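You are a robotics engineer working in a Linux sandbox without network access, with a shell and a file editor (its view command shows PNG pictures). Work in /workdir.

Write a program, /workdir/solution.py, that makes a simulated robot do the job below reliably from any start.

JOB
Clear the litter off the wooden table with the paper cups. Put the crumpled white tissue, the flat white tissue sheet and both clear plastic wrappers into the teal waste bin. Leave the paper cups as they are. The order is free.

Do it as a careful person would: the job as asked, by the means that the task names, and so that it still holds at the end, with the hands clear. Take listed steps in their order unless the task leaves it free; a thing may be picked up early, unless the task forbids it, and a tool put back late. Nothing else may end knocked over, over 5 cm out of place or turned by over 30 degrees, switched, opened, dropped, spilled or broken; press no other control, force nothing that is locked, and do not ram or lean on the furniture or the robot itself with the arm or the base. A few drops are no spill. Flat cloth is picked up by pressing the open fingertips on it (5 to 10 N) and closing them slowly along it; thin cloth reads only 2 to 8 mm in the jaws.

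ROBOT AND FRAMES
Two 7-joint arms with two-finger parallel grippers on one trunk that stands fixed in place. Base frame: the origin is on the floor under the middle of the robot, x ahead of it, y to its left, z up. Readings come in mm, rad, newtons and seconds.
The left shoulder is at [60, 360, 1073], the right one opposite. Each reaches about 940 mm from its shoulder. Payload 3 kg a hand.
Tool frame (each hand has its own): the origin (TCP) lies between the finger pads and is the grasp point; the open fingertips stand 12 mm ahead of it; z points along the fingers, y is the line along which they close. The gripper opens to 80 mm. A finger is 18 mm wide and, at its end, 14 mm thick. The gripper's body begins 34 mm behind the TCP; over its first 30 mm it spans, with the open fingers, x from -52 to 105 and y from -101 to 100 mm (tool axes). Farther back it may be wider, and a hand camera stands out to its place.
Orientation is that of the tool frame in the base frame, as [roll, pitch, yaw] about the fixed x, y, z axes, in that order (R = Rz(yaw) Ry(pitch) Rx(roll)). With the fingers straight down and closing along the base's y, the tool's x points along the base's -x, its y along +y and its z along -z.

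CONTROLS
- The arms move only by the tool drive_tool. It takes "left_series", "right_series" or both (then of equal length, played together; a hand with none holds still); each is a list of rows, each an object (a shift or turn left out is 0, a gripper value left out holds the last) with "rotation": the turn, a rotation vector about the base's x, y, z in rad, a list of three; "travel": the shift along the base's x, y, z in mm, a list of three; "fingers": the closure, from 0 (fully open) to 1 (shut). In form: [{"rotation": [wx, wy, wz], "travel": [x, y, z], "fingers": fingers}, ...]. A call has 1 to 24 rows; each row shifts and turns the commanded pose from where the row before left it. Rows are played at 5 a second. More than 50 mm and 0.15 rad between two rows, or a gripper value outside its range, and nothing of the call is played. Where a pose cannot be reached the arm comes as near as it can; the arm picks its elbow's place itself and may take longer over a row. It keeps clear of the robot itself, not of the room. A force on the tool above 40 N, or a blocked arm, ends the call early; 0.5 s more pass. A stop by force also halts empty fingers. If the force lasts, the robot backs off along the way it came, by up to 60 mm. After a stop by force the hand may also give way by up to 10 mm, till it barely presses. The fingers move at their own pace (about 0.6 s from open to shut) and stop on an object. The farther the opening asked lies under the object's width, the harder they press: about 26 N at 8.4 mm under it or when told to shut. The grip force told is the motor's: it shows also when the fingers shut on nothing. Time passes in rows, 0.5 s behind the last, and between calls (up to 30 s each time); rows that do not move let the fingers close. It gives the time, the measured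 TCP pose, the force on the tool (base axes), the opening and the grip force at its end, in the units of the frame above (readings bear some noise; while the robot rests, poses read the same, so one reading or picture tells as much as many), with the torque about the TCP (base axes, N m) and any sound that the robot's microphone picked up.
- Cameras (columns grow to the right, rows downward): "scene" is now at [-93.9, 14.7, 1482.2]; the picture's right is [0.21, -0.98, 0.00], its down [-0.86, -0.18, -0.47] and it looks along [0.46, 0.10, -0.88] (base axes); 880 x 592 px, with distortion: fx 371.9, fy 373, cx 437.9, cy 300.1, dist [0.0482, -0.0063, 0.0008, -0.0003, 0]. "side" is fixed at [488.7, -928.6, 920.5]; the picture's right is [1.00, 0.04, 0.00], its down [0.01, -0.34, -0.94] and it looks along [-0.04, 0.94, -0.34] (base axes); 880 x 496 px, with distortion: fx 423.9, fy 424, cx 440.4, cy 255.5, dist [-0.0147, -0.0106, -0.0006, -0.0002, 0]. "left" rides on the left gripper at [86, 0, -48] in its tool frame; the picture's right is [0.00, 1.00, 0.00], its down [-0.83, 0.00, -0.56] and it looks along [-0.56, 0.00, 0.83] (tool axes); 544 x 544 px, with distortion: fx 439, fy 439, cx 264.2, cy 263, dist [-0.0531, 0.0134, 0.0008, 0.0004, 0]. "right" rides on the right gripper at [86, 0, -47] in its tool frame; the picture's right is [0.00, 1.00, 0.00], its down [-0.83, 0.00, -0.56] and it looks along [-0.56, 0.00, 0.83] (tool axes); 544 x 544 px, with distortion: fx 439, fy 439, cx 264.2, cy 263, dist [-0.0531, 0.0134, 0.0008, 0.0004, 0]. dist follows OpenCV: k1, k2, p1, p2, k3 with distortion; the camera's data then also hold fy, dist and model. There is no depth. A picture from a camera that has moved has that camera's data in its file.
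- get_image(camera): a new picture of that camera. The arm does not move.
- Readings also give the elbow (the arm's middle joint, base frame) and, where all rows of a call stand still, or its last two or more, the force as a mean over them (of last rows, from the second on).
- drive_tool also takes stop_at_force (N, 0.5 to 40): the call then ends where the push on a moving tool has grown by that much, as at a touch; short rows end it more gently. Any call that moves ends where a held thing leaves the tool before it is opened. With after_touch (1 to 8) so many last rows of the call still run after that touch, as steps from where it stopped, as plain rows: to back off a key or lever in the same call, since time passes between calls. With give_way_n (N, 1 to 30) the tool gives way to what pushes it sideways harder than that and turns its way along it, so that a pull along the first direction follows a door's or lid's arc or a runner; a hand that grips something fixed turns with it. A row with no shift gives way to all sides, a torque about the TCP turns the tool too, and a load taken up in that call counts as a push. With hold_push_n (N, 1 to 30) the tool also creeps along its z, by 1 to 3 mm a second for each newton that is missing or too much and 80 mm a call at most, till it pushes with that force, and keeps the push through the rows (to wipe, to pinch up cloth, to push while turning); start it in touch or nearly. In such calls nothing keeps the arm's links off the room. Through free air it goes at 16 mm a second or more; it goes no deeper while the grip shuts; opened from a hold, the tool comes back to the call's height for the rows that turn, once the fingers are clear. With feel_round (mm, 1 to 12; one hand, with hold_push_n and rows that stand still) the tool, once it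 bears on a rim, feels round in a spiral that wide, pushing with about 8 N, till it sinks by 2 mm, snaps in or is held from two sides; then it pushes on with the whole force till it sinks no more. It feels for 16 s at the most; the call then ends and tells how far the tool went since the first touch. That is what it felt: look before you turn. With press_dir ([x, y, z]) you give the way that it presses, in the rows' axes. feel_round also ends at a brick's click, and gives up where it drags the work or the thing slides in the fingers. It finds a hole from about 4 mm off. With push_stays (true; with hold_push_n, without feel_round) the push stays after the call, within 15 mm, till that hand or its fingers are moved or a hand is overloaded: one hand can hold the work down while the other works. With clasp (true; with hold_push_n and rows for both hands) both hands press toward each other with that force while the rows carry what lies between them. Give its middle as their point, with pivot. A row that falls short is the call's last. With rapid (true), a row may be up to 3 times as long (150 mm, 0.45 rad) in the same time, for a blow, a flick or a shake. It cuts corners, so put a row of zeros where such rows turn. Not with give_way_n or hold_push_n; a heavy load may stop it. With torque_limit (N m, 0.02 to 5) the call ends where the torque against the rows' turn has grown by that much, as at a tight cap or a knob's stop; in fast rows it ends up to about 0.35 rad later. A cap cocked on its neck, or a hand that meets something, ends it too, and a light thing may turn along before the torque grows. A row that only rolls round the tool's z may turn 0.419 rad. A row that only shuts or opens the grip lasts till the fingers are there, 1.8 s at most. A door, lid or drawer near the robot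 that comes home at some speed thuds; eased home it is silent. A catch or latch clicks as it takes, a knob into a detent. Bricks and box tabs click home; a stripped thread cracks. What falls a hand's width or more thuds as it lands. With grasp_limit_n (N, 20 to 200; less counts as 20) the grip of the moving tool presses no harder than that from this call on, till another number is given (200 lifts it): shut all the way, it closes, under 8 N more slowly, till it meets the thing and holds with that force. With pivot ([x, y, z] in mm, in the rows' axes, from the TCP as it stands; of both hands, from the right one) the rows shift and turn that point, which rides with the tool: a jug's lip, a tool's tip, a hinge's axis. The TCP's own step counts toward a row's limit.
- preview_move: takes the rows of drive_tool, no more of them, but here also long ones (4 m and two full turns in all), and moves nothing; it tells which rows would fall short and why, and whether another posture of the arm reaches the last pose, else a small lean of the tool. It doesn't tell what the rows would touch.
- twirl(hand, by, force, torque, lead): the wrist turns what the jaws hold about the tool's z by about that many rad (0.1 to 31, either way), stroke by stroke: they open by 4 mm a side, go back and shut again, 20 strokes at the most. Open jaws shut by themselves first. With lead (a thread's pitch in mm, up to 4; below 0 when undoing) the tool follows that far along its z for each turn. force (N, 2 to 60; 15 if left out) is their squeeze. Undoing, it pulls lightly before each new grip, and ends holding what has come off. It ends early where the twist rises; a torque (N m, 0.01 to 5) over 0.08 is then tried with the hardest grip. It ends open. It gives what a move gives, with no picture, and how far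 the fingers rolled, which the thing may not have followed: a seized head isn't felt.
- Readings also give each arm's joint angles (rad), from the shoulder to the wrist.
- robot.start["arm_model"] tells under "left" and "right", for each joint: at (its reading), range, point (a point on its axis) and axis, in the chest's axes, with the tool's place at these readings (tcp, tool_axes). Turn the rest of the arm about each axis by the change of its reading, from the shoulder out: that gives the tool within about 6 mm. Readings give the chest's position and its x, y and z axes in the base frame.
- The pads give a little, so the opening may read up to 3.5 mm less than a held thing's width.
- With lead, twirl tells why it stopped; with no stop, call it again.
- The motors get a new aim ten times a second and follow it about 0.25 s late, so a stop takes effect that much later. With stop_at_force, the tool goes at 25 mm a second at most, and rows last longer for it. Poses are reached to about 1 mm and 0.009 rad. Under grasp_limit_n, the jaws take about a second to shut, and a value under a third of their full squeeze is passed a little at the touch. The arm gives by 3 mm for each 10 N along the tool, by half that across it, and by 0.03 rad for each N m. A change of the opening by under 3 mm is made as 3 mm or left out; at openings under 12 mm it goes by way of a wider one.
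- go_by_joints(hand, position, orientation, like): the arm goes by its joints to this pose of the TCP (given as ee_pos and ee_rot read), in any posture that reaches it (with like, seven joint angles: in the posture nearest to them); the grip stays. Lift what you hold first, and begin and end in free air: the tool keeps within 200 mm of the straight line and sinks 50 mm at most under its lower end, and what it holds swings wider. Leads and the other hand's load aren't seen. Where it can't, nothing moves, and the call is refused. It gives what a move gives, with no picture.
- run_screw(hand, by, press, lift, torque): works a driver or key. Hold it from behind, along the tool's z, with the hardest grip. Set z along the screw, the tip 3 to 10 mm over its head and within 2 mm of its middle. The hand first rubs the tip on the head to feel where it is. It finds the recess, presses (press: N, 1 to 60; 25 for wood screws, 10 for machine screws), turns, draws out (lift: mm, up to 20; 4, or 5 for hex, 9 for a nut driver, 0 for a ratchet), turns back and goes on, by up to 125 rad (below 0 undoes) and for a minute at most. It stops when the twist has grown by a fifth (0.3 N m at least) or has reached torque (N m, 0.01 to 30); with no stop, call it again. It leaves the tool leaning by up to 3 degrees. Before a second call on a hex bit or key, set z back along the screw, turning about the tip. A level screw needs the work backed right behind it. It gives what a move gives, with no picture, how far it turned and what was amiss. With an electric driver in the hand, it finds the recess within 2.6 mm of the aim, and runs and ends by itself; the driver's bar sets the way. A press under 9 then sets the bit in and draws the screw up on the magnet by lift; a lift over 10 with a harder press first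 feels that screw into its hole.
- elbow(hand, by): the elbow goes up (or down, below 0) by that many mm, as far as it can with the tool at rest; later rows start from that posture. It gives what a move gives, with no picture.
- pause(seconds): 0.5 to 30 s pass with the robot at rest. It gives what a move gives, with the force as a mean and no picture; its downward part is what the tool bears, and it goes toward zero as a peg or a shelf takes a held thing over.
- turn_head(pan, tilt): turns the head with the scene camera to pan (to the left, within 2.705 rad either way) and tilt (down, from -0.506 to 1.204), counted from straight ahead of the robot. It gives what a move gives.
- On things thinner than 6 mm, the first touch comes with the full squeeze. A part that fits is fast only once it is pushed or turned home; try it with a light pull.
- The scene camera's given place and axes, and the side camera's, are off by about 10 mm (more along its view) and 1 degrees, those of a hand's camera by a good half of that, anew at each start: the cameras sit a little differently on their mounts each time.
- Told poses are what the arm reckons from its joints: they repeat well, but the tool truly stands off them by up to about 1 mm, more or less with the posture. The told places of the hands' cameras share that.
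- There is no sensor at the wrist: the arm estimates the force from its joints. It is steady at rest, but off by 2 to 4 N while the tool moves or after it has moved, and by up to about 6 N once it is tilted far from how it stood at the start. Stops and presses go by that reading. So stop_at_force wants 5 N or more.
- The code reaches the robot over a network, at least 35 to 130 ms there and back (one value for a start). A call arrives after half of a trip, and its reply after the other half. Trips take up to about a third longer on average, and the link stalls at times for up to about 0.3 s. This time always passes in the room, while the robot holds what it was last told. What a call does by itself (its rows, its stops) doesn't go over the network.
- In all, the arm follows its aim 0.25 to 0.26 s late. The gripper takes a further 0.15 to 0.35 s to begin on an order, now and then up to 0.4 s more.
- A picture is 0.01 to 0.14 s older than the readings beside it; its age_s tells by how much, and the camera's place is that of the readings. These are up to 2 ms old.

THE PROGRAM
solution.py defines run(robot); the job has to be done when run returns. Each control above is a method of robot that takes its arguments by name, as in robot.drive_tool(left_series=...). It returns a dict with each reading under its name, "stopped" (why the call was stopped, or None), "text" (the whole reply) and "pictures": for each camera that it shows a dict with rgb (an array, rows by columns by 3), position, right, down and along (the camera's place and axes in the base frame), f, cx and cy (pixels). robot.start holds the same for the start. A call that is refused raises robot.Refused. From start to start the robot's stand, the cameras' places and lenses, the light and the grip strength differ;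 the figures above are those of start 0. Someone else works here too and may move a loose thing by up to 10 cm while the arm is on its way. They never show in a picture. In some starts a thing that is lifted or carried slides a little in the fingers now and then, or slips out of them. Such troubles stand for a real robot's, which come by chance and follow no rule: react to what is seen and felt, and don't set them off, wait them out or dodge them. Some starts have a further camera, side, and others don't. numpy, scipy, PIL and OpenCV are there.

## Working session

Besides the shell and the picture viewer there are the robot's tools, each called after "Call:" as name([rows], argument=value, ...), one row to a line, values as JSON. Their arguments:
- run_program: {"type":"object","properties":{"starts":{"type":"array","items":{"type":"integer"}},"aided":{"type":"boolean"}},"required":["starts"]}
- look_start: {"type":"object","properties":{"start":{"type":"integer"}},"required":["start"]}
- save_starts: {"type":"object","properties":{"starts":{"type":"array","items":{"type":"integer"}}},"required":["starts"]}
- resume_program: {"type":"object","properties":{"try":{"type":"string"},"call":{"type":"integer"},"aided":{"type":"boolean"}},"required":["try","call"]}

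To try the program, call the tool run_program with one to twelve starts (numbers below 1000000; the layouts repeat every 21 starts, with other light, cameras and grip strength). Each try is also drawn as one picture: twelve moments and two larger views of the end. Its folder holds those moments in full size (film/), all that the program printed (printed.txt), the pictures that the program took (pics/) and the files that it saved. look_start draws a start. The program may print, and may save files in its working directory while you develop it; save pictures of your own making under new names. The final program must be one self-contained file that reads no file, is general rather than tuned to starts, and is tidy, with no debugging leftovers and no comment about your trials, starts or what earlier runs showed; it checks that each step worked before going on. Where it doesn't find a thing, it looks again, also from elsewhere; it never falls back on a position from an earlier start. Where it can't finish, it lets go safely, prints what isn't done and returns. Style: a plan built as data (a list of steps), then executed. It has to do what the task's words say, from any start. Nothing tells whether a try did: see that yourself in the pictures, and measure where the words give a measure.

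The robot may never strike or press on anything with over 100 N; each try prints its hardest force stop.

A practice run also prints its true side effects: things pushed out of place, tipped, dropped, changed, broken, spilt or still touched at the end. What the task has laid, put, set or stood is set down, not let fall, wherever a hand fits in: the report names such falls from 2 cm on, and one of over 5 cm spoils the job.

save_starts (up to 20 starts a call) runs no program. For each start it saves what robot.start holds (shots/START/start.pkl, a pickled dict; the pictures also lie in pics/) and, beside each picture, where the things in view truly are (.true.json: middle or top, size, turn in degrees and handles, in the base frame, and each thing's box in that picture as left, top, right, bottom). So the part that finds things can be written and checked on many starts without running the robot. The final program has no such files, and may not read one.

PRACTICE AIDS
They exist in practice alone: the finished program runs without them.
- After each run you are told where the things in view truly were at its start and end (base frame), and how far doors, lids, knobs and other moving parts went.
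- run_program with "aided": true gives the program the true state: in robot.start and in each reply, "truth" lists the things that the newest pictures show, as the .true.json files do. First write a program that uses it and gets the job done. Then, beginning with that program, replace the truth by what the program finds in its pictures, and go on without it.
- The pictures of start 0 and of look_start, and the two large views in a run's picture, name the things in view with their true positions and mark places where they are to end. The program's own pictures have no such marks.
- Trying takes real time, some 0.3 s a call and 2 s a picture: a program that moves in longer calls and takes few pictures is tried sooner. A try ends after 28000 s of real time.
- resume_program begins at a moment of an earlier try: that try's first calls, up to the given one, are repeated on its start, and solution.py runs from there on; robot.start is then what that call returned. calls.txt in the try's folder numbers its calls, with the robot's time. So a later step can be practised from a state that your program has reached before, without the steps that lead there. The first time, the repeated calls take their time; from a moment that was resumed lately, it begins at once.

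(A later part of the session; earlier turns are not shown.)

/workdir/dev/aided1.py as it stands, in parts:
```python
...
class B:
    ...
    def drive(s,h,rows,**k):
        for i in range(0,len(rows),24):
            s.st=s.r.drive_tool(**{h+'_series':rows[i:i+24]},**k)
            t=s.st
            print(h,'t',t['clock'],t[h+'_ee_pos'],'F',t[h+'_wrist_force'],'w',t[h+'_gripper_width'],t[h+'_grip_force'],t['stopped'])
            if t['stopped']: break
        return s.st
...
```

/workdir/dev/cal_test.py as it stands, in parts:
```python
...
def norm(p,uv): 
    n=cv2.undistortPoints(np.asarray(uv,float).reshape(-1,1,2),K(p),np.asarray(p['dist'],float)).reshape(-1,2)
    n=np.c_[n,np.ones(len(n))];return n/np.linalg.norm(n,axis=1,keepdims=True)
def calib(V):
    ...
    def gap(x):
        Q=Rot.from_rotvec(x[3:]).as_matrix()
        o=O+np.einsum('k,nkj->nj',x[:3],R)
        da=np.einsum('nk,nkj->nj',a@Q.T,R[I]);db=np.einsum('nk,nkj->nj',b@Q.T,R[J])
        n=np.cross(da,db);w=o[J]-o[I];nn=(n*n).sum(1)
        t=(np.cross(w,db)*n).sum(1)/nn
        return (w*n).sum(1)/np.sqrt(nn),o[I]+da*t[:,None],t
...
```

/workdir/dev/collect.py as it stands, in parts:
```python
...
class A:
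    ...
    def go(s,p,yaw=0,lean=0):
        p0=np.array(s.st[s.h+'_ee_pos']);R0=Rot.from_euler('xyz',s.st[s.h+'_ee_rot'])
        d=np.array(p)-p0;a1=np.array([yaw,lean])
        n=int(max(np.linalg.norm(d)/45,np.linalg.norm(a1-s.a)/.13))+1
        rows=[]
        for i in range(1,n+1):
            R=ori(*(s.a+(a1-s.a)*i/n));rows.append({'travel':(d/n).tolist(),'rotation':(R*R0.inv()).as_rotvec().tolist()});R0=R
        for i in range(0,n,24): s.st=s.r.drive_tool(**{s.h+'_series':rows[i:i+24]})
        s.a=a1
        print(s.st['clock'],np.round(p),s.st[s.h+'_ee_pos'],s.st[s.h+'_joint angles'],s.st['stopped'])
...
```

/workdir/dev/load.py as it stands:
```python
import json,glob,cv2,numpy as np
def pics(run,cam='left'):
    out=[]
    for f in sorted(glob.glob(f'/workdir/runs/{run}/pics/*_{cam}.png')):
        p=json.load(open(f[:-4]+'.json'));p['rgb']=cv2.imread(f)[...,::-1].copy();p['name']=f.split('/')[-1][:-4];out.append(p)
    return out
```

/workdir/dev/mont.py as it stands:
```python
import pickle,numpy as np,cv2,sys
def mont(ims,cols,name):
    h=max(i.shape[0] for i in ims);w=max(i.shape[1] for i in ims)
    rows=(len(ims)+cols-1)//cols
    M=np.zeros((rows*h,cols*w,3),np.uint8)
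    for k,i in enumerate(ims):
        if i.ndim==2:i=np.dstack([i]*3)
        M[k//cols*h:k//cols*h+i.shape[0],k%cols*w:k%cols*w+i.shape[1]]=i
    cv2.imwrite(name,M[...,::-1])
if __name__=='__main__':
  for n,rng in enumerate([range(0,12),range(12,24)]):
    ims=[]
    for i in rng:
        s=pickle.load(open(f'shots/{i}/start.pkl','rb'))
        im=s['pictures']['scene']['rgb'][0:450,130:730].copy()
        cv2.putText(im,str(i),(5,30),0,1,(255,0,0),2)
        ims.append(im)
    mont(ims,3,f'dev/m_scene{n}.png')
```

View /workdir/dev/o.png

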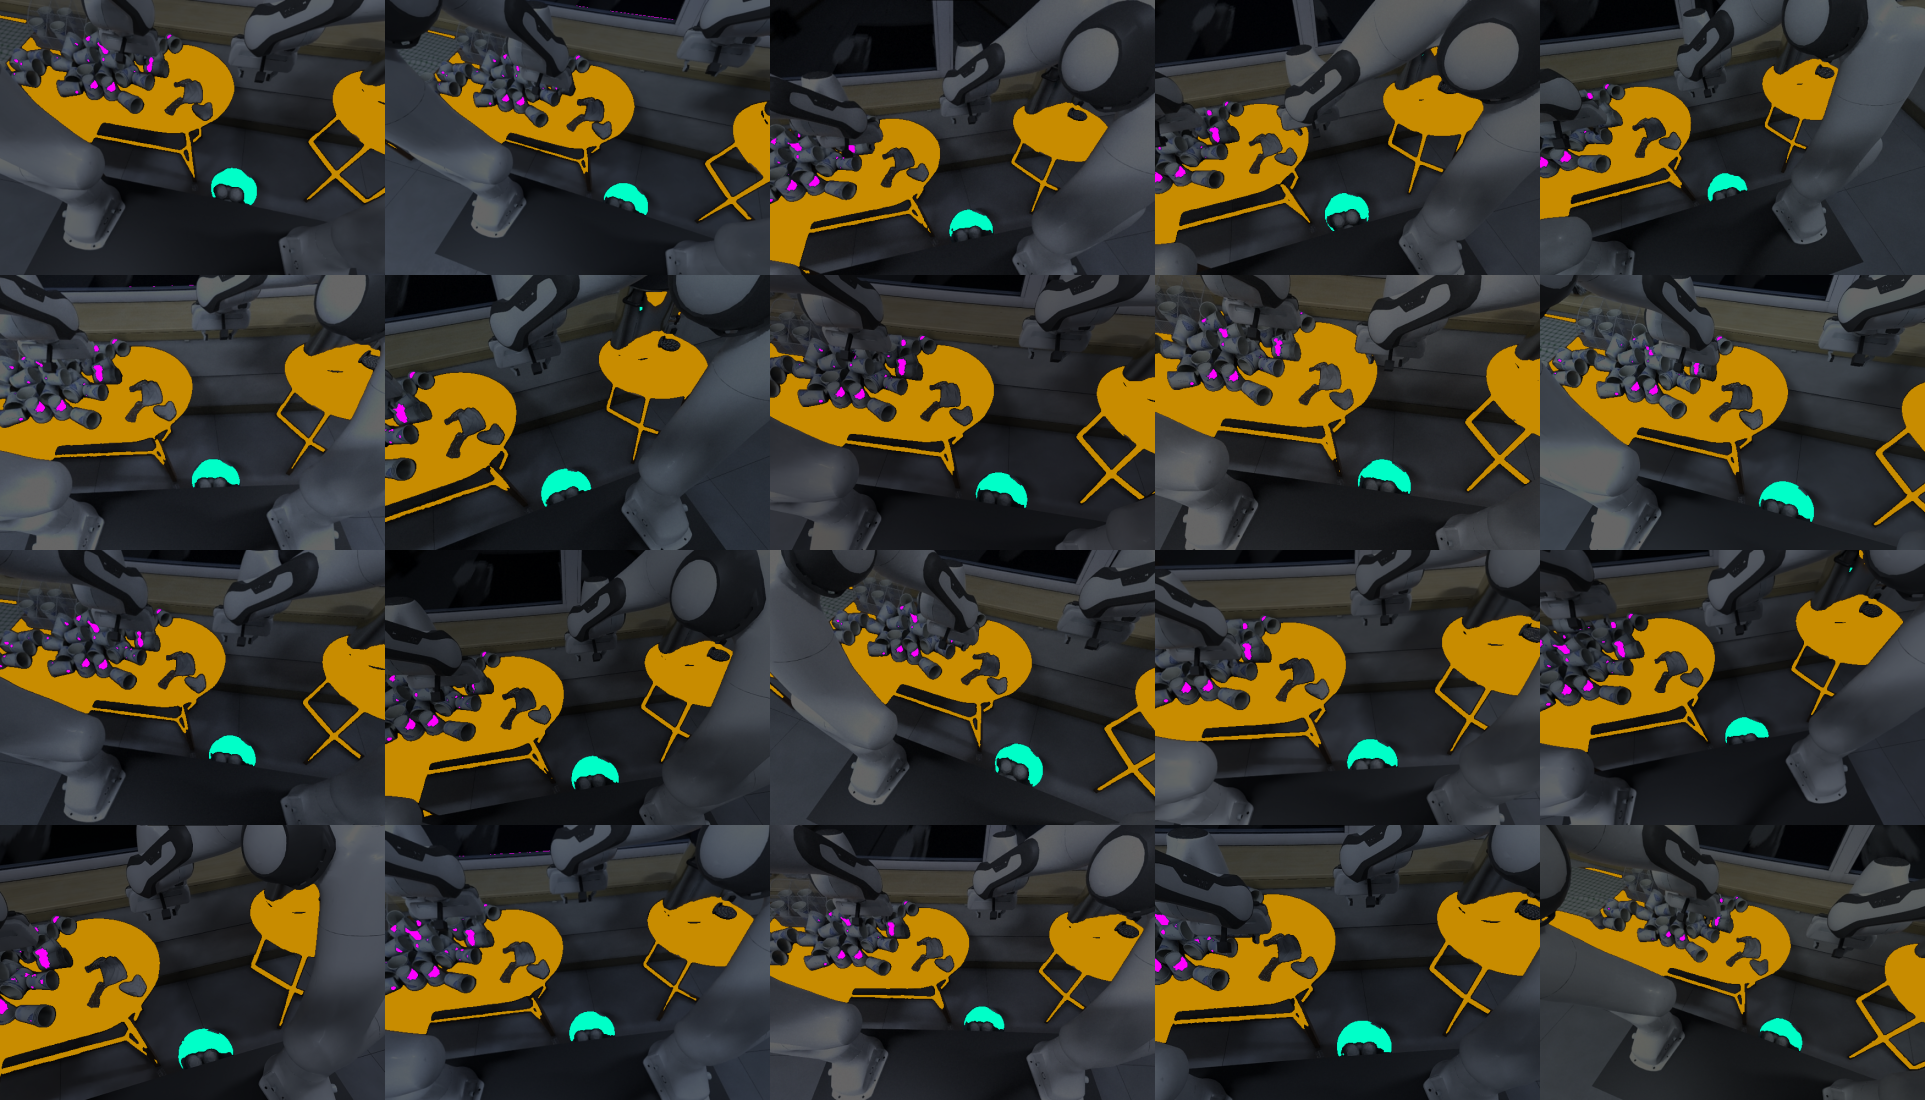

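View /workdir/dev/o2.png

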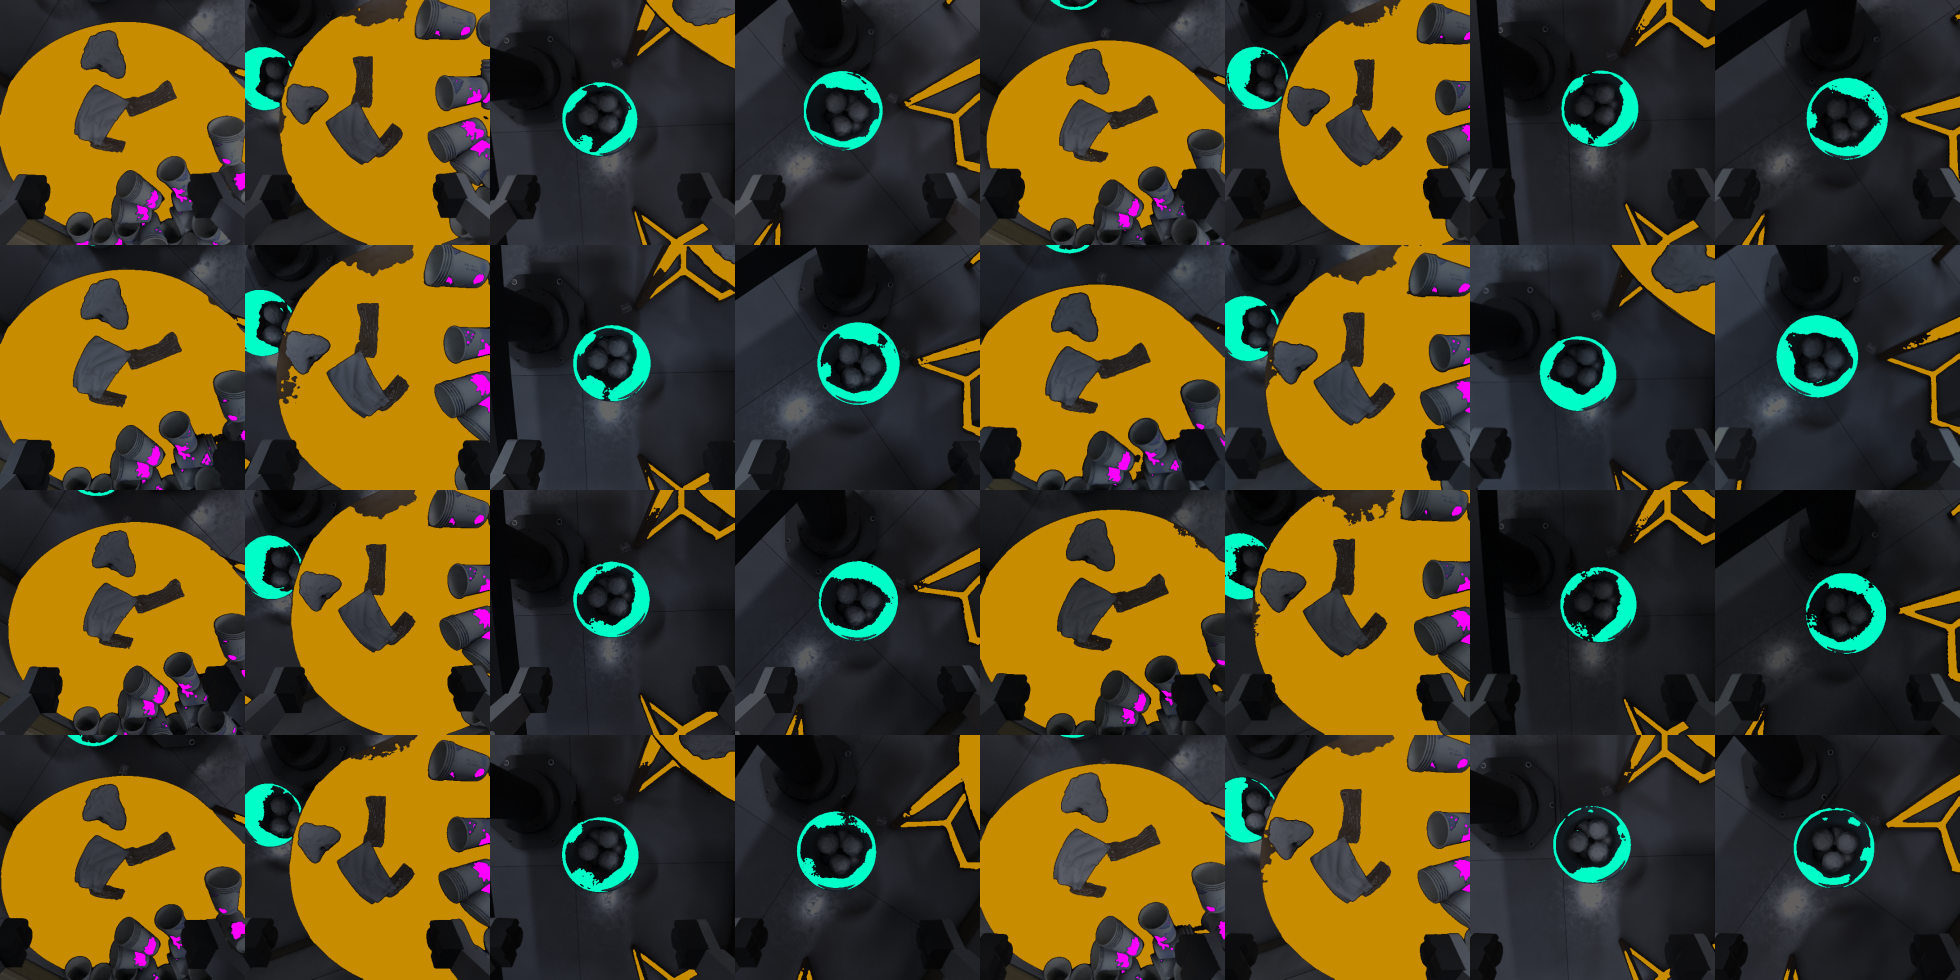

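```bash
cd /workdir; python - <<'E'
import pickle,numpy as np,collections
from scipy.spatial.transform import Rotation as R
C=collections.Counter()
for i in range(40):
    s=pickle.load(open(f'shots/{i}/start.pkl','rb'));p=s['pictures']['left'];r=R.from_euler('xyz',s['left_ee_rot'])
    C[(p['rgb'].shape,p['f'],p['cx'],tuple(np.round(r.inv().apply(p['position']-np.array(s['left_ee_pos']))/2)*2),tuple(np.round(r.inv().apply(p['along']),1)))]+=1
    q=s['pictures']['scene']
    if i<21: print(i,s['left_ee_pos'],s['left_ee_rot'],s['right_ee_pos'],s['head pan, tilt'],q['rgb'].shape[:2],q['f'],np.round(q['position']),list(s['pictures'])[3:])
print(C)
E
head -c 900 runs/007_start10/calls.txt; ls runs/007_start10 | head -50 | tr '\n' ' '
```

```text
0 [562.1, 353.3, 953.6] [3.14, 0.0, -3.142] [547.9, -92.2, 973.5] [0.208, 1.079] (592, 880) 371.9 [ -94.   15. 1482.] ['side']
1 [546.4, 263.2, 976.1] [-3.141, 0.0, -3.141] [495.3, -154.1, 943.2] [-0.04, 1.114] (592, 880) 371.5 [ -93.   -3. 1475.] ['side']
2 [493.7, 324.7, 930.4] [3.141, 0.0, 3.14] [648.7, -212.0, 1021.8] [0.337, 1.08] (592, 880) 343.4 [ -96.   24. 1482.] ['side']
3 [527.7, 316.2, 969.3] [3.142, 0.0, 3.141] [539.1, -164.3, 960.9] [-0.272, 0.934] (592, 880) 396.8 [ -84.  -22. 1493.] ['side']
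4 [523.6, 225.2, 941.1] [-3.141, 0.0, 3.141] [577.0, -209.8, 975.3] [-0.209, 0.881] (592, 880) 352.1 [ -80.  -18. 1498.] ['side']
5 [549.7, 383.2, 939.7] [-3.142, 0.0, 3.142] [571.3, -185.2, 956.2] [-0.166, 1.098] (592, 880) 436.9 [ -95.  -12. 1481.] ['side']
6 [564.4, 395.4, 975.1] [-3.141, 0.0, 3.14] [480.6, -65.9, 963.0] [-0.262, 0.948] (592, 880) 376.3 [ -85.  -21. 1492.] ['side']
7 [589.3, 334.6, 972.6] [-3.141, 0.0, 3.142] [538.6, -215.4, 954.8] [0.276, 1.03] (592, 880) 410.5 [ -91.   21. 1486.] ['side']
8 [421.6, 313.0, 995.3] [3.14, 0.0, 3.138] [585.6, -128.0, 933.2] [-0.295, 1.052] (592, 880) 339.2 [ -93.  -22. 1484.] ['side']
9 [494.2, 261.0, 976.7] [3.14, 0.002, 3.14] [519.0, -151.9, 985.2] [-0.136, 1.035] (592, 880) 367.5 [ -90.  -10. 1485.] ['side']
10 [524.9, 379.6, 990.1] [-3.141, 0.0, 3.141] [667.3, -147.2, 986.4] [-0.033, 1.019] (592, 880) 397.1 [ -88.   -2. 1486.] ['side']
11 [420.8, 332.8, 973.7] [-3.141, 0.0, 3.141] [531.5, -141.3, 947.6] [0.159, 0.901] (592, 880) 381.7 [ -80.   13. 1496.] ['side']
12 [566.7, 349.8, 953.9] [3.141, -0.002, 3.142] [519.8, -131.2, 1005.0] [-0.349, 0.96] (592, 880) 408.5 [ -88.  -28. 1491.] ['side']
13 [532.5, 417.9, 1012.2] [-3.141, -0.002, 3.142] [506.9, -83.5, 986.8] [-0.34, 1.023] (592, 880) 422.7 [ -92.  -25. 1486.] ['side']
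14 [537.0, 421.6, 973.6] [3.141, -0.001, -3.14] [608.7, -190.1, 993.1] [0.159, 0.997] (592, 880) 403.4 [ -87.   12. 1488.] ['side']
15 [413.3, 325.8, 952.8] [3.142, 0.0, -3.14] [558.4, -103.9, 1000.5] [0.15, 0.887] (592, 880) 340.0 [ -79.   13. 1497.] ['side']
16 [523.0, 302.2, 997.7] [3.141, 0.0, -3.141] [518.1, -64.9, 948.0] [0.136, 1.042] (592, 880) 428.3 [ -90.   10. 1485.] ['side']
17 [589.0, 318.4, 931.3] [3.142, 0.0, -3.141] [523.3, -112.0, 927.9] [-0.073, 1.051] (592, 880) 431.7 [ -90.   -6. 1484.] ['side']
18 [541.4, 316.9, 929.9] [3.141, 0.0, -3.142] [616.5, -190.2, 998.4] [0.26, 0.979] (592, 880) 412.7 [ -87.   20. 1490.] ['side']
19 [588.2, 324.1, 1001.7] [3.142, 0.0, 3.141] [681.8, -116.2, 933.9] [0.03, 0.969] (592, 880) 448.9 [ -84.    2. 1490.] ['side']
20 [500.0, 322.5, 985.8] [3.141, 0.0, 3.14] [572.7, -70.5, 953.3] [0.147, 1.035] (592, 880) 372.7 [ -90.   11. 1485.] ['side']
Counter({((544, 544, 3), 439.0, 264.2, (np.float64(86.0), np.float64(0.0), np.float64(-48.0)), (np.float64(-0.6), np.float64(0.0), np.float64(0.8))): 27, ((544, 544, 3), 439.0, 264.2, (np.float64(86.0), np.float64(-2.0), np.float64(-48.0)), (np.float64(-0.6), np.float64(-0.0), np.float64(0.8))): 6, ((544, 544, 3), 439.0, 264.2, (np.float64(84.0), np.float64(-0.0), np.float64(-48.0)), (np.float64(-0.6), np.float64(0.0), np.float64(0.8))): 3, ((544, 544, 3), 439.0, 264.2, (np.float64(88.0), np.float64(0.0), np.float64(-46.0)), (np.float64(-0.6), np.float64(-0.0), np.float64(0.8))): 1, ((544, 544, 3), 439.0, 264.2, (np.float64(84.0), np.float64(-0.0), np.float64(-46.0)), (np.float64(-0.6), np.float64(0.0), np.float64(0.8))): 1, ((544, 544, 3), 439.0, 264.2, (np.float64(86.0), np.float64(0.0), np.float64(-46.0)), (np.float64(-0.6), np.float64(0.0), np.float64(0.8))): 1, ((544, 544, 3),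 439.0, 264.2, (np.float64(86.0), np.float64(2.0), np.float64(-48.0)), (np.float64(-0.6), np.float64(0.0), np.float64(0.8))): 1})
1 3.2 s drive_tool
2 4.5 s drive_tool
3 5.7 s turn_head
4 5.7 s get_image
5 8.3 s drive_tool
6 8.3 s get_image
7 9.7 s drive_tool
8 9.7 s get_image
9 11.2 s drive_tool
10 11.2 s get_image
11 13.1 s drive_tool
12 13.1 s get_image
13 14.1 s drive_tool
14 14.1 s get_image
15 14.9 s drive_tool
16 18.1 s drive_tool
17 27.9 s drive_tool
18 29.8 s drive_tool
19 29.9 s get_image
20 32.6 s drive_tool
21 32.7 s get_image
22 35.4 s drive_tool
23 35.4 s get_image
24 38.2 s drive_tool
25 38.2 s get_image
26 41.1 s drive_tool
27 43.9 s drive_tool
28 43.9 s get_image
29 46.5 s drive_tool
30 46.5 s get_image
31 47.7 s drive_tool
32 47.7 s get_image
33 48.6 s drive_tool
34 51.7 s drive_tool
35 61.9 s drive_tool
36 63.9 s drive_tool
37 64.0 s get_image
38 67.2 s drive_tool
39 67.2 s get_image
40 69.8 s drive_tool
41 69.8 s get_image
42 72.3 s drive_tool
43 72.4 s get_image
44 75.3 s drive_tool
45 77.8 s dcalls.txt film film.png p001_scene_first.pkl p002_left_sv0_0.pkl p003_left_sv0_1.pkl p004_left_sv0_2.pkl p005_left_cl0_hi.pkl p006_left_cl0_lo.pkl p007_left_cl0_lift.pkl p008_left_cl0_over.pkl p009_left_cl0_bin.pkl p010_left_cl0_rel.pkl p011_left_sv1_0.pkl p012_left_cl1_hi.pkl p013_left_cl1_lo.pkl p014_left_cl1_lift.pkl p015_left_cl1_over.pkl p016_left_cl1_bin.pkl p017_left_cl1_rel.pkl p018_left_sv2_0.pkl p019_left_sv2_1.pkl p020_left_sv2_2.pkl p021_left_cr2_hi.pkl p022_left_cr2_lo.pkl p023_left_cr2_lift.pkl p024_left_sv3_0.pkl p025_left_cr3_hi.pkl p026_left_cr3_lo.pkl p027_left_cr3_lift.pkl p028_left_sv4_0.pkl p029_left_sv4_1.pkl p030_left_sv4_2.pkl p031_left_cr4_hi.pkl p032_left_cr4_lo.pkl p033_left_cr4_lift.pkl p034_left_cr4_over.pkl p035_left_cr4_bin.pkl p036_left_cr4_rel.pkl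 p037_left_sv5_0.pkl p038_left_ti5_hi.pkl p039_left_ti5_lo.pkl p040_left_ti5_lift.pkl p041_left_ti5_over.pkl p042_left_ti5_bin.pkl p043_left_ti5_rel.pkl p044_left_sv6_0.pkl p045_left_binA.pkl p046_left_binB.pkl pics 
```

```bash
mkdir -p /workdir/dev && cat > /workdir/dev/src.py <<'E'
"""Clears the tissues and wrappers off the table with the paper cups and puts them into the teal bin.

The head camera shows roughly where the litter and the bin are. Before every pick the left hand's
camera maps the table from four sides; the left hand then takes one piece to the bin.
Lengths are in mm, angles in rad and forces in N. Places are in the robot's base frame.
"""
import itertools
from dataclasses import dataclass
from typing import Callable

import cv2
import numpy as np
from scipy import ndimage
from scipy.optimize import least_squares
from scipy.spatial.transform import Rotation

# The hand, in its tool frame.
FULL_OPENING = 80.0
FINGERTIP = 12.0
FINGER_WIDTH, FINGER_THICKNESS = 18.0, 14.0
HAND_OUTLINE = ((-32, 32, -101, 101), (-52, 105, -28, 28))  # body and camera: x from, to; y from, to
CAMERA_PLACE = np.array([86.0, 0.0, -48.0])
CAMERA_AXIS = np.array([-0.56, 0.0, 0.83])

# The robot.
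REST = {"left": np.array([400.0, 420.0, 1080.0]), "right": np.array([330.0, -520.0, 1080.0])}
LEFT_SHOULDER = np.array([60.0, 360.0])
LOOKING_REACH = 850.0
GRASP_YAWS = np.radians(np.arange(-195, 76, 15))
HEAD_POSES = ((0.1, 1.0), (0.6, 1.0), (-0.5, 1.0), (0.0, 0.7))  # pan, tilt
MAX_ROWS, ROW_TRAVEL, ROW_TURN = 24, 40.0, 0.13

# Ways to look at a place with the hand camera: yaw, lean, distance.
TABLE_LOOKS = ((0.7, 0.2, 480), (-0.4, 0.45, 420), (-1.6, 0.15, 490), (-2.8, 0.3, 430))
BIN_LOOKS = ((0.0, 0.5, 640), (-1.6, 0.4, 760))

# Usual heights of a table and of a waste bin. They only aim the first look; both are then measured.
USUAL_TABLE, USUAL_BIN = 730.0, 300.0

HOVER, CARRY, APPROACH = 100.0, 150.0, 220.0  # heights of the TCP over the table
CELL, MAP_REACH = 1.5, 360.0
FILM_LEVEL, WHITE_LEVEL = 0.24, 0.75  # on a scale from bare wood (0) to white paper (1)
FLAT_HEIGHT, LITTER_HEIGHT = 12.0, 48.0
WRAPPER, TISSUE = "wrapper", "tissue"


class Setback(Exception):
    """A step did not work out and may be tried again."""


class NotFound(Setback):
    """A thing was not seen from anywhere."""


# ---------------------------------------------------------------------------------------- pictures

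class View:
    """A picture with its camera's place and lens; mount corrects the place by a shift and a turn."""

    def __init__(self, picture, mount=np.zeros(6)):
        axes = np.array([picture["right"], picture["down"], picture["along"]], float)
        self.origin = np.array(picture["position"], float) + mount[:3] @ axes
        self.axes = Rotation.from_rotvec(mount[3:]).as_matrix().T @ axes
        self.focal = np.array([picture["f"], picture.get("fy", picture["f"])], float)
        self.middle = np.array([picture["cx"], picture["cy"]], float)
        self.distortion = np.array(picture.get("dist", np.zeros(5)), float)
        self.grey = cv2.cvtColor(picture["rgb"], cv2.COLOR_RGB2GRAY)
        self.red, self.green, self.blue = cv2.split(blurred(picture["rgb"], 1.2) + 3)

    def wood(self):
        return (self.blue < 0.6 * self.red) & (self.green < 0.92 * self.red)

    def teal(self):
        return (self.green > 1.3 * self.red + 2) & (self.blue > 1.3 * self.red) & (self.blue < 1.45 * self.green)

    def cup_print(self):
        return (self.blue > 1.38 * self.green) & (self.green < 1.3 * self.red) & (self.blue > 90)

    def paleness(self):
        """Low on bare wood, higher under clear film, highest on white things."""
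        return self.blue / self.red

    def grain(self):
        return blurred(self.grey, 1.2) - blurred(self.grey, 5.0)

    def rays(self, pixels):
        """Unit directions of pixels in the camera's axes."""
        ideal = ((np.asarray(pixels, float) - self.middle) / self.focal).reshape(-1, 1, 2)
        flat = cv2.undistortPoints(ideal, np.eye(3), self.distortion).reshape(-1, 2)
        rays = np.c_[flat, np.ones(len(flat))]
        return rays / np.linalg.norm(rays, axis=1, keepdims=True)

    def onto(self, pixels, height):
        """Where pixels lie on the level plane at this height."""
        rays = self.rays(pixels) @ self.axes
        return self.origin[:2] + rays[:, :2] * (height - self.origin[2]) / rays[:, 2:]

    def sample(self, layer, places, height):
        """A hand picture's layer at places on a level plane; NaN out of sight and behind the open fingers."""
        local = (np.concatenate([places, np.full(places.shape[:-1] + (1,), height)], -1) - self.origin) @ self.axes.T
        x, y = np.moveaxis(local[..., :2] / np.maximum(local[..., 2:], 1.0), -1, 0)
        k1, k2, p1, p2, k3 = self.distortion
        r2 = np.minimum(x * x + y * y, 1.5)
        gain = 1 + r2 * (k1 + r2 * (k2 + r2 * k3))
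        column = (x * gain + 2 * p1 * x * y + p2 * (r2 + 2 * x * x)) * self.focal[0] + self.middle[0]
        row = (y * gain + 2 * p2 * x * y + p1 * (r2 + 2 * y * y)) * self.focal[1] + self.middle[1]
        values = ndimage.map_coordinates(layer.astype(np.float32), [row, column], order=1, cval=np.nan)
        rows, columns = layer.shape
        values[(row > 0.68 * rows) & (abs(column - columns / 2) > 0.185 * columns)] = np.nan
        return values


def blurred(image, sigma):
    return cv2.GaussianBlur(image.astype(np.float32), (0, 0), sigma)


def distance_to(mask):
    """Each cell's distance to the mask, in cells."""
    return ndimage.distance_transform_edt(~mask) if mask.any() else np.full(mask.shape, 1e3)


def grown(mask, by):
    return distance_to(mask) <= by


def shrunk(mask, by):
    return ~grown(~mask, by)


def opened(mask, by):
    return grown(shrunk(mask, by), by)


def blobs(mask, least):
    """The connected parts of a mask that have at least so many cells, the largest first."""
    labels, _ = ndimage.label(mask)
    sizes = np.bincount(labels.ravel())
    return [labels == label for label in np.argsort(-sizes) if label and sizes[label] >= least]


def pixels_of(mask):
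    return np.argwhere(mask)[:, ::-1]


def convex_hull(mask):
    corners = cv2.convexHull(pixels_of(mask).astype(np.int32))
    return cv2.fillConvexPoly(np.zeros(mask.shape, np.uint8), corners, 1) > 0


def calibrate(pictures):
    """Finds how the hand camera truly sits on its mount, and the table's height, from matching features."""
    views = [View(picture) for picture in pictures]
    sift = cv2.SIFT_create(contrastThreshold=0.008)
    features = [sift.detectAndCompute(view.grey, None) for view in views]
    if min(len(points) for points, _ in features) < 10:
        raise Setback("the hand camera's pictures show too little")
    rays = [view.rays([point.pt for point in points]) for view, (points, _) in zip(views, features)]
    matches = [(i, j, rays[i][best.queryIdx], rays[j][best.trainIdx])
               for i, j in itertools.combinations(range(len(views)), 2)
               for best, second in cv2.BFMatcher().knnMatch(features[i][1], features[j][1], k=2)
               if best.distance < 0.75 * second.distance]
    if len(matches) < 40:
        raise Setback("the hand camera's pictures have too little in common")
    one, other, one_ray, other_ray = map(np.array, zip(*matches))
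    origins, axes = np.array([view.origin for view in views]), np.array([view.axes for view in views])

    def crossings(mount):
        """For each match: how far its two rays miss each other, at what range, and at what height."""
        turn = Rotation.from_rotvec(mount[3:])
        places = origins + mount[:3] @ axes
        a = np.einsum("nk,nkj->nj", turn.apply(one_ray), axes[one])
        b = np.einsum("nk,nkj->nj", turn.apply(other_ray), axes[other])
        normal, base = np.cross(a, b), places[other] - places[one]
        size = np.linalg.norm(normal, axis=1) + 1e-9
        reach = np.sum(np.cross(base, b) * normal, 1) / size ** 2
        return np.sum(base * normal, 1) / size, reach, places[one, 2] + a[:, 2] * reach

    def residuals(mount, tolerance):
        gap, reach, _ = crossings(mount)
        miss = gap[likely] / reach[likely] / tolerance
        return np.r_[np.sign(miss) * np.sqrt(np.log1p(miss ** 2)), mount / spread]

    mount, spread = np.zeros(6), np.array([6, 6, 6, 0.012, 0.012, 0.012])
    gap, reach, _ = crossings(mount)
    likely = (abs(gap) < 30) & (reach > 250) & (reach < 700)
    for tolerance in (0.011, 0.0045, 0.0015):
        mount = least_squares(residuals, mount, x_scale=spread, args=(tolerance,)).x
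    gap, _, heights = crossings(mount)
    heights = heights[likely & (abs(gap) < 1)]
    if len(heights) < 30:
        raise Setback("the hand camera's pictures do not agree")
    return mount, float(np.percentile(heights, 15))


def sharpest_height(views, places, heights):
    """The height at which the views agree best on the grain at these places, and how well (up to 1)."""
    grains = [view.grain() for view in views]
    scores = []
    for height in heights:
        samples = [view.sample(grain, places, height) for view, grain in zip(views, grains)]
        agreement = []
        for a, b in itertools.combinations(samples, 2):
            both = np.isfinite(a + b)
            if both.sum() >= 30:
                a, b = np.tanh(a[both] / 3), np.tanh(b[both] / 3)
                agreement.append(a @ b / np.sqrt((a @ a) * (b @ b) + 1e-9))
        scores.append(np.mean(agreement) if agreement else 0.0)
    return float(heights[np.argmax(scores)]), max(scores)


# --------------------------------------------------------------------------------------- the table

def table_spots(view, height):
    """From a head picture of the table with the cups: the middle of its litter, if any shows, and
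    places all over its top that the hand can look at."""
    wood, near_cups = view.wood(), grown(view.cup_print(), 25)
    tops = [top for top in blobs(opened(wood, 4), 2000) if (top & near_cups).any()]
    if not tops:
        return None, []
    top = max(tops, key=lambda top: (top & near_cups).sum())
    top = ndimage.binary_propagation(top, mask=wood & grown(top, 25))
    cups, bright = grown(view.cup_print(), 4), 0.75 * np.median(view.red[top])
    holes = [hole for hole in blobs(ndimage.binary_fill_holes(top) & ~top, 60)
             if not (hole & cups).any() and np.median(view.red[hole]) > bright]
    litter = None
    if holes:
        seed = view.onto(pixels_of(holes[0]), height).mean(0)
        places = view.onto(pixels_of(np.any(holes, 0)), height)
        litter = places[np.linalg.norm(places - seed, axis=1) < 250].mean(0)
    spots = []
    for place in view.onto(pixels_of(shrunk(top, 15) | shrunk(top, 0) & near_cups)[::40], height):
        reachable = np.linalg.norm(place - LEFT_SHOULDER) < LOOKING_REACH
        if reachable and all(np.linalg.norm(place - spot) > 200 for spot in spots):
            spots.append(place)
    return litter, spots


@dataclass(eq=False)
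class Piece:
    """A piece of litter: its cells on the table map, its middle and its height over the table."""
    kind: str
    cells: np.ndarray
    middle: np.ndarray
    height: float

    @property
    def flat(self):
        return self.height < FLAT_HEIGHT


class TableMap:
    """The table top round a place, seen from above, with the litter on it and the room between the cups.

    A cell counts as covered only if no view sees bare wood there. That leaves out glare, which
    moves with the camera, and trims tall things to their outline at the height asked for.
    """

    def __init__(self, views, middle, height):
        self.views, self.height = views, height
        self.corner = middle - MAP_REACH
        steps = np.arange(0, 2 * MAP_REACH, CELL)
        self.places = self.corner + np.stack(np.meshgrid(steps, steps, indexing="ij"), -1)
        paleness, sightings = self.section(2)
        woody, white = paleness[(paleness < 0.65) & (sightings > 1)], paleness[(paleness > 0.9) & (sightings > 1)]
        if woody.size < 5000 or white.size < 500:
            raise Setback("the hand camera does not see the table")
        self.wood_and_white = np.median(woody), np.percentile(white, 25)
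        level = self.level(paleness)
        self.bare = opened((level < FILM_LEVEL) & (sightings > 1), 3)
        self.top = convex_hull(blobs(self.bare, 0)[0])
        self.unsure = sightings < 3
        prints = [view.sample(grown(view.cup_print(), 3), self.places, height + 40) > 0.5 for view in views]
        self.print = np.sum(prints, 0) >= 2
        self.pieces = self.find_litter(level)
        self.room = CELL * distance_to(self.find_obstacles(np.any(prints, 0)))

    def section(self, above):
        """The least paleness that any view sees through each cell so far above the table, and how many see it."""
        samples = [view.sample(view.paleness(), self.places, self.height + above) for view in self.views]
        return np.fmin.reduce(samples), np.isfinite(samples).sum(0)

    def level(self, paleness):
        wood, white = self.wood_and_white
        return (paleness - wood) / (white - wood)

    def at(self, layer, places):
        """A layer of the map at these places."""
        cells = np.moveaxis((places - self.corner) / CELL, -1, 0)
        return ndimage.map_coordinates(layer, cells, order=1, mode="nearest")

    def find_litter(self, level):
        inside = shrunk(self.top, 2)
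        white = opened((level > WHITE_LEVEL) & inside, 2)
        pieces = []
        for cells in blobs(white, 400 / CELL ** 2):
            if cells.sum() * CELL ** 2 > 25000 or (cells & self.print).any() or self.cut_off(cells):
                continue
            top, agreement = sharpest_height(self.views, self.places[shrunk(cells, 1)], self.height + np.arange(-6, 90, 3))
            if agreement > 0.25 and top - self.height < LITTER_HEIGHT:
                pieces.append(self.tissue(cells, top - self.height))
        tissues = np.any([piece.cells for piece in pieces] + [np.zeros_like(white)], 0)
        cups = white & ~tissues
        film = opened((level > FILM_LEVEL) & inside & ~grown(white, 2), 3)
        for cells in blobs(film, 350 / CELL ** 2):
            rim = grown(cells, 6) & ~cells
            if not self.cut_off(cells) and cups[rim].mean() < 0.15 and self.top[rim].mean() > 0.6:
                pieces.append(Piece(WRAPPER, cells, self.places[cells].mean(0), 0.0))
        return pieces

    def cut_off(self, cells):
        return (grown(cells, 4) & self.unsure).any()

    def tissue(self, cells, height):
        """A tissue with its widest outline, which on a crumpled one lies above the table."""
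        near = grown(cells, 8) & shrunk(self.top, 2)
        for above in np.arange(8, height, 6):
            section = opened((self.level(self.section(above)[0]) > WHITE_LEVEL) & near, 2)
            cells = cells | ndimage.binary_propagation(cells & section, mask=section)
        return Piece(TISSUE, cells, self.places[cells].mean(0), height)

    def find_obstacles(self, prints):
        """What may stand as high as the hand's body: cups, other things on the table, and all that is unseen."""
        litter = np.any([piece.cells for piece in self.pieces] + [np.zeros_like(self.top)], 0)
        suspect = (grown(prints, 70 / CELL) | shrunk(self.top, 45 / CELL)) & ~grown(litter, 10 / CELL)
        obstacles = np.zeros_like(self.top)
        for above in (35, 50, 65):
            paleness, sightings = self.section(above)
            obstacles |= (self.level(paleness) > 0.5) & suspect | (sightings == 0)
        return opened(obstacles, 3)

    def still_shows(self, view, piece):
        """Whether a newer view has the piece where the map has it."""
        core = self.places[shrunk(piece.cells, 2)]
        level = self.level(view.sample(view.paleness(), core, self.height + piece.height / 2))
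        level = level[np.isfinite(level)]
        least = WHITE_LEVEL if piece.kind == TISSUE else FILM_LEVEL * 0.7
        return level.size > 20 and np.mean(level > least) > 0.85


# ------------------------------------------------------------------------------------------ grasps

@dataclass(frozen=True)
class Grip:
    """How to take a piece: the opening, and how far beside its outline (below 0: within) the fingers land."""
    opening: float
    beside: float


SWEEP_UP, PINCH_UP, ENCLOSE = Grip(64, 9), Grip(60, -12), Grip(FULL_OPENING, 8)


@dataclass(eq=False)
class Grasp:
    piece: Piece
    place: np.ndarray
    yaw: float
    opening: float

    def resembles(self, other):
        return np.linalg.norm(self.place - other.place) < 12 and abs(np.sin(self.yaw - other.yaw)) < 0.3


def patch(x_from, x_to, y_from, y_to, step):
    """Points that cover a rectangle, its edges included."""
    xs, ys = (np.linspace(a, b, int((b - a) / step) + 2) for a, b in ((x_from, x_to), (y_from, y_to)))
    return np.array(list(itertools.product(xs, ys)))


def ranked_grasps(table, piece):
    """Grasps from above that keep the hand off the cups and the fingers off other litter, the best first."""
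    grip = SWEEP_UP if piece.kind == WRAPPER else PINCH_UP if piece.flat else ENCLOSE
    half, side = grip.opening / 2, FINGER_WIDTH / 2
    finger = patch(-side, side, half, half + FINGER_THICKNESS, 5)
    fingers, jaws = np.r_[finger, -finger], patch(-side - 4, side + 4, -half, half, 5)
    hand = np.concatenate([patch(*outline, 12) for outline in HAND_OUTLINE])

    others = [other.cells for other in table.pieces if other is not piece]
    outside = CELL * (distance_to(piece.cells) - distance_to(~piece.cells))
    apart = CELL * distance_to(np.any(others + [np.zeros_like(piece.cells)], 0))
    on_top = CELL * distance_to(~table.top)
    places = table.places[::2, ::2][piece.cells[::2, ::2]]
    scored = []
    for yaw in GRASP_YAWS:
        axes = pointing(yaw).as_matrix()[:2, :2].T

        def under(layer, points):
            return table.at(layer, places[:, None] + points @ axes)

        caught = grip.opening * (under(outside, jaws) < 0).mean(1)
        landing = (np.sign(grip.beside) * under(outside, fingers)).min(1)
        room = under(table.room, hand).min(1)
        footing = under(on_top, fingers)
        score = (np.minimum(caught, 32) + 2.5 * np.minimum(landing, abs(grip.beside))
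                 + 2 * np.minimum(under(apart, np.r_[fingers, jaws]).min(1), 14) + np.minimum(room, 30)
                 - 0.3 * np.linalg.norm(places - piece.middle, axis=1) - 1.5 * abs(yaw + 0.8))
        possible = (room > 6) & (caught > 8) & ((footing.min(1) if piece.flat else footing.max(1)) > 4)
        scored += [(score[i], Grasp(piece, places[i], yaw, grip.opening)) for i in np.flatnonzero(possible)]
    return [grasp for _, grasp in sorted(scored, key=lambda entry: -entry[0])]


# ----------------------------------------------------------------------------------------- the bin

@dataclass
class Rim:
    middle: np.ndarray
    height: float
    radius: float


def rim_pixels(view):
    """Pixels on the outer outline of the teal bin, without those at the picture's border."""
    parts = blobs(grown(opened(view.teal(), 1), 8), 1500)
    if not parts:
        return np.empty((0, 2))
    teal = opened(view.teal(), 1) & parts[0]
    outline = teal & ~shrunk(convex_hull(teal), 1.5)
    outline[:4], outline[-4:], outline[:, :4], outline[:, -4:] = False, False, False, False
    return pixels_of(outline)


def fit_rim(views, known=None):
    """The bin's round rim as these views show it, or None; of a known rim only the middle is fitted anew."""
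    outlines = [(view, pixels) for view in views for pixels in [rim_pixels(view)] if len(pixels) > 60]
    if len(outlines) < (1 if known else 2):
        return None

    def rim_of(values):
        return Rim(values[:2], known.height, known.radius) if known else Rim(values[:2], *values[2:])

    def offsets(rim):
        return np.concatenate([view.onto(pixels, rim.height) for view, pixels in outlines]) - rim.middle

    def misses(values):
        rim = rim_of(values)
        return np.linalg.norm(offsets(rim), axis=1) / rim.radius - 1

    seen = offsets(Rim(np.zeros(2), known.height if known else USUAL_BIN, 0.0))
    size = np.linalg.norm(seen - seen.mean(0), axis=1).mean()
    guesses = [known.middle, seen.mean(0)] if known else [np.r_[seen.mean(0), USUAL_BIN, size]]
    fit = min((least_squares(misses, guess, loss="cauchy", f_scale=0.03) for guess in guesses), key=lambda fit: fit.cost)
    rim = rim_of(fit.x)
    on_rim = abs(fit.fun) < 0.07
    bearings = np.arctan2(*offsets(rim)[on_rim].T)
    sectors = len(np.unique(np.floor(bearings / np.radians(15))))
    return rim if on_rim.mean() > 0.6 and sectors >= 6 and 70 < rim.radius < 300 and rim.height > 80 else None


# ----------------------------------------------------------------------------------------- the arm

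def pointing(yaw, lean=0.0):
    """The tool with its fingers down, leaned about the line along which they close and turned about the vertical."""
    return Rotation.from_euler("ZY", [yaw, lean]) * Rotation.from_matrix(np.diag([-1.0, 1.0, -1.0]))


class Arm:
    def __init__(self, robot, side):
        self.robot, self.side = robot, side
        self.state = robot.start
        self.yaw = 0.0

    def reading(self, name):
        return self.state[f"{self.side}_{name}"]

    @property
    def position(self):
        return np.array(self.reading("ee_pos"), float)

    @property
    def rotation(self):
        return Rotation.from_euler("xyz", self.reading("ee_rot"))

    @property
    def holding(self):
        return self.reading("gripper_width") > 0.6 and self.reading("grip_force") > 1.5

    def drive(self, rows, **options):
        """Plays the rows and tells why they were stopped, if they were."""
        for first in range(0, len(rows), MAX_ROWS):
            self.state = self.robot.drive_tool(**{f"{self.side}_series": rows[first:first + MAX_ROWS]}, **options)
            closing = self.rotation.apply([0, 1, 0])
            self.yaw += (np.arctan2(-closing[0], closing[1]) - self.yaw + np.pi) % (2 * np.pi) - np.pi
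            if self.state["stopped"]:
                return self.state["stopped"]
        return None

    def rows_to(self, position, yaw, lean, travel=ROW_TRAVEL, most=1000):
        """Rows along a straight line on which yaw and lean change evenly, so that the wrist never winds up."""
        rotation = self.rotation
        fingers = Rotation.from_euler("z", -self.yaw).apply(rotation.apply([0, 0, 1]))
        angles = np.array([self.yaw, np.arctan2(-fingers[0], -fingers[2])])
        askew = (rotation * pointing(*angles).inv()).as_rotvec()
        shift, turn = np.asarray(position, float) - self.position, np.array([yaw, lean]) - angles
        needed = max(np.linalg.norm(shift) / travel, (np.linalg.norm(turn) + np.linalg.norm(askew)) / ROW_TURN)
        count = min(int(needed) + 1, most)
        rows = []
        for share in np.arange(1, count + 1) / count:
            after = Rotation.from_rotvec(askew * (1 - share)) * pointing(*(angles + turn * share))
            rows.append({"travel": (shift / count).tolist(), "rotation": (after * rotation.inv()).as_rotvec().tolist()})
            rotation = after
        return rows

    def reaches(self, position, yaw, lean=0.0):
        rows = self.rows_to(position, yaw, lean, most=MAX_ROWS)
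        return "would fall short" not in self.robot.preview_move(**{f"{self.side}_series": rows})["text"]

    def move(self, position, yaw, lean=0.0, travel=ROW_TRAVEL):
        stopped = self.drive(self.rows_to(position, yaw, lean, travel))
        if stopped or np.linalg.norm(self.position - position) > 10:
            raise Setback(stopped or "the arm did not get to its place")

    def move_to_height(self, height, travel=ROW_TRAVEL):
        self.move(np.r_[self.position[:2], height], self.yaw, travel=travel)

    def set_opening(self, opening, rows=1, **options):
        """Opens or closes the fingers evenly over so many rows and lets them arrive."""
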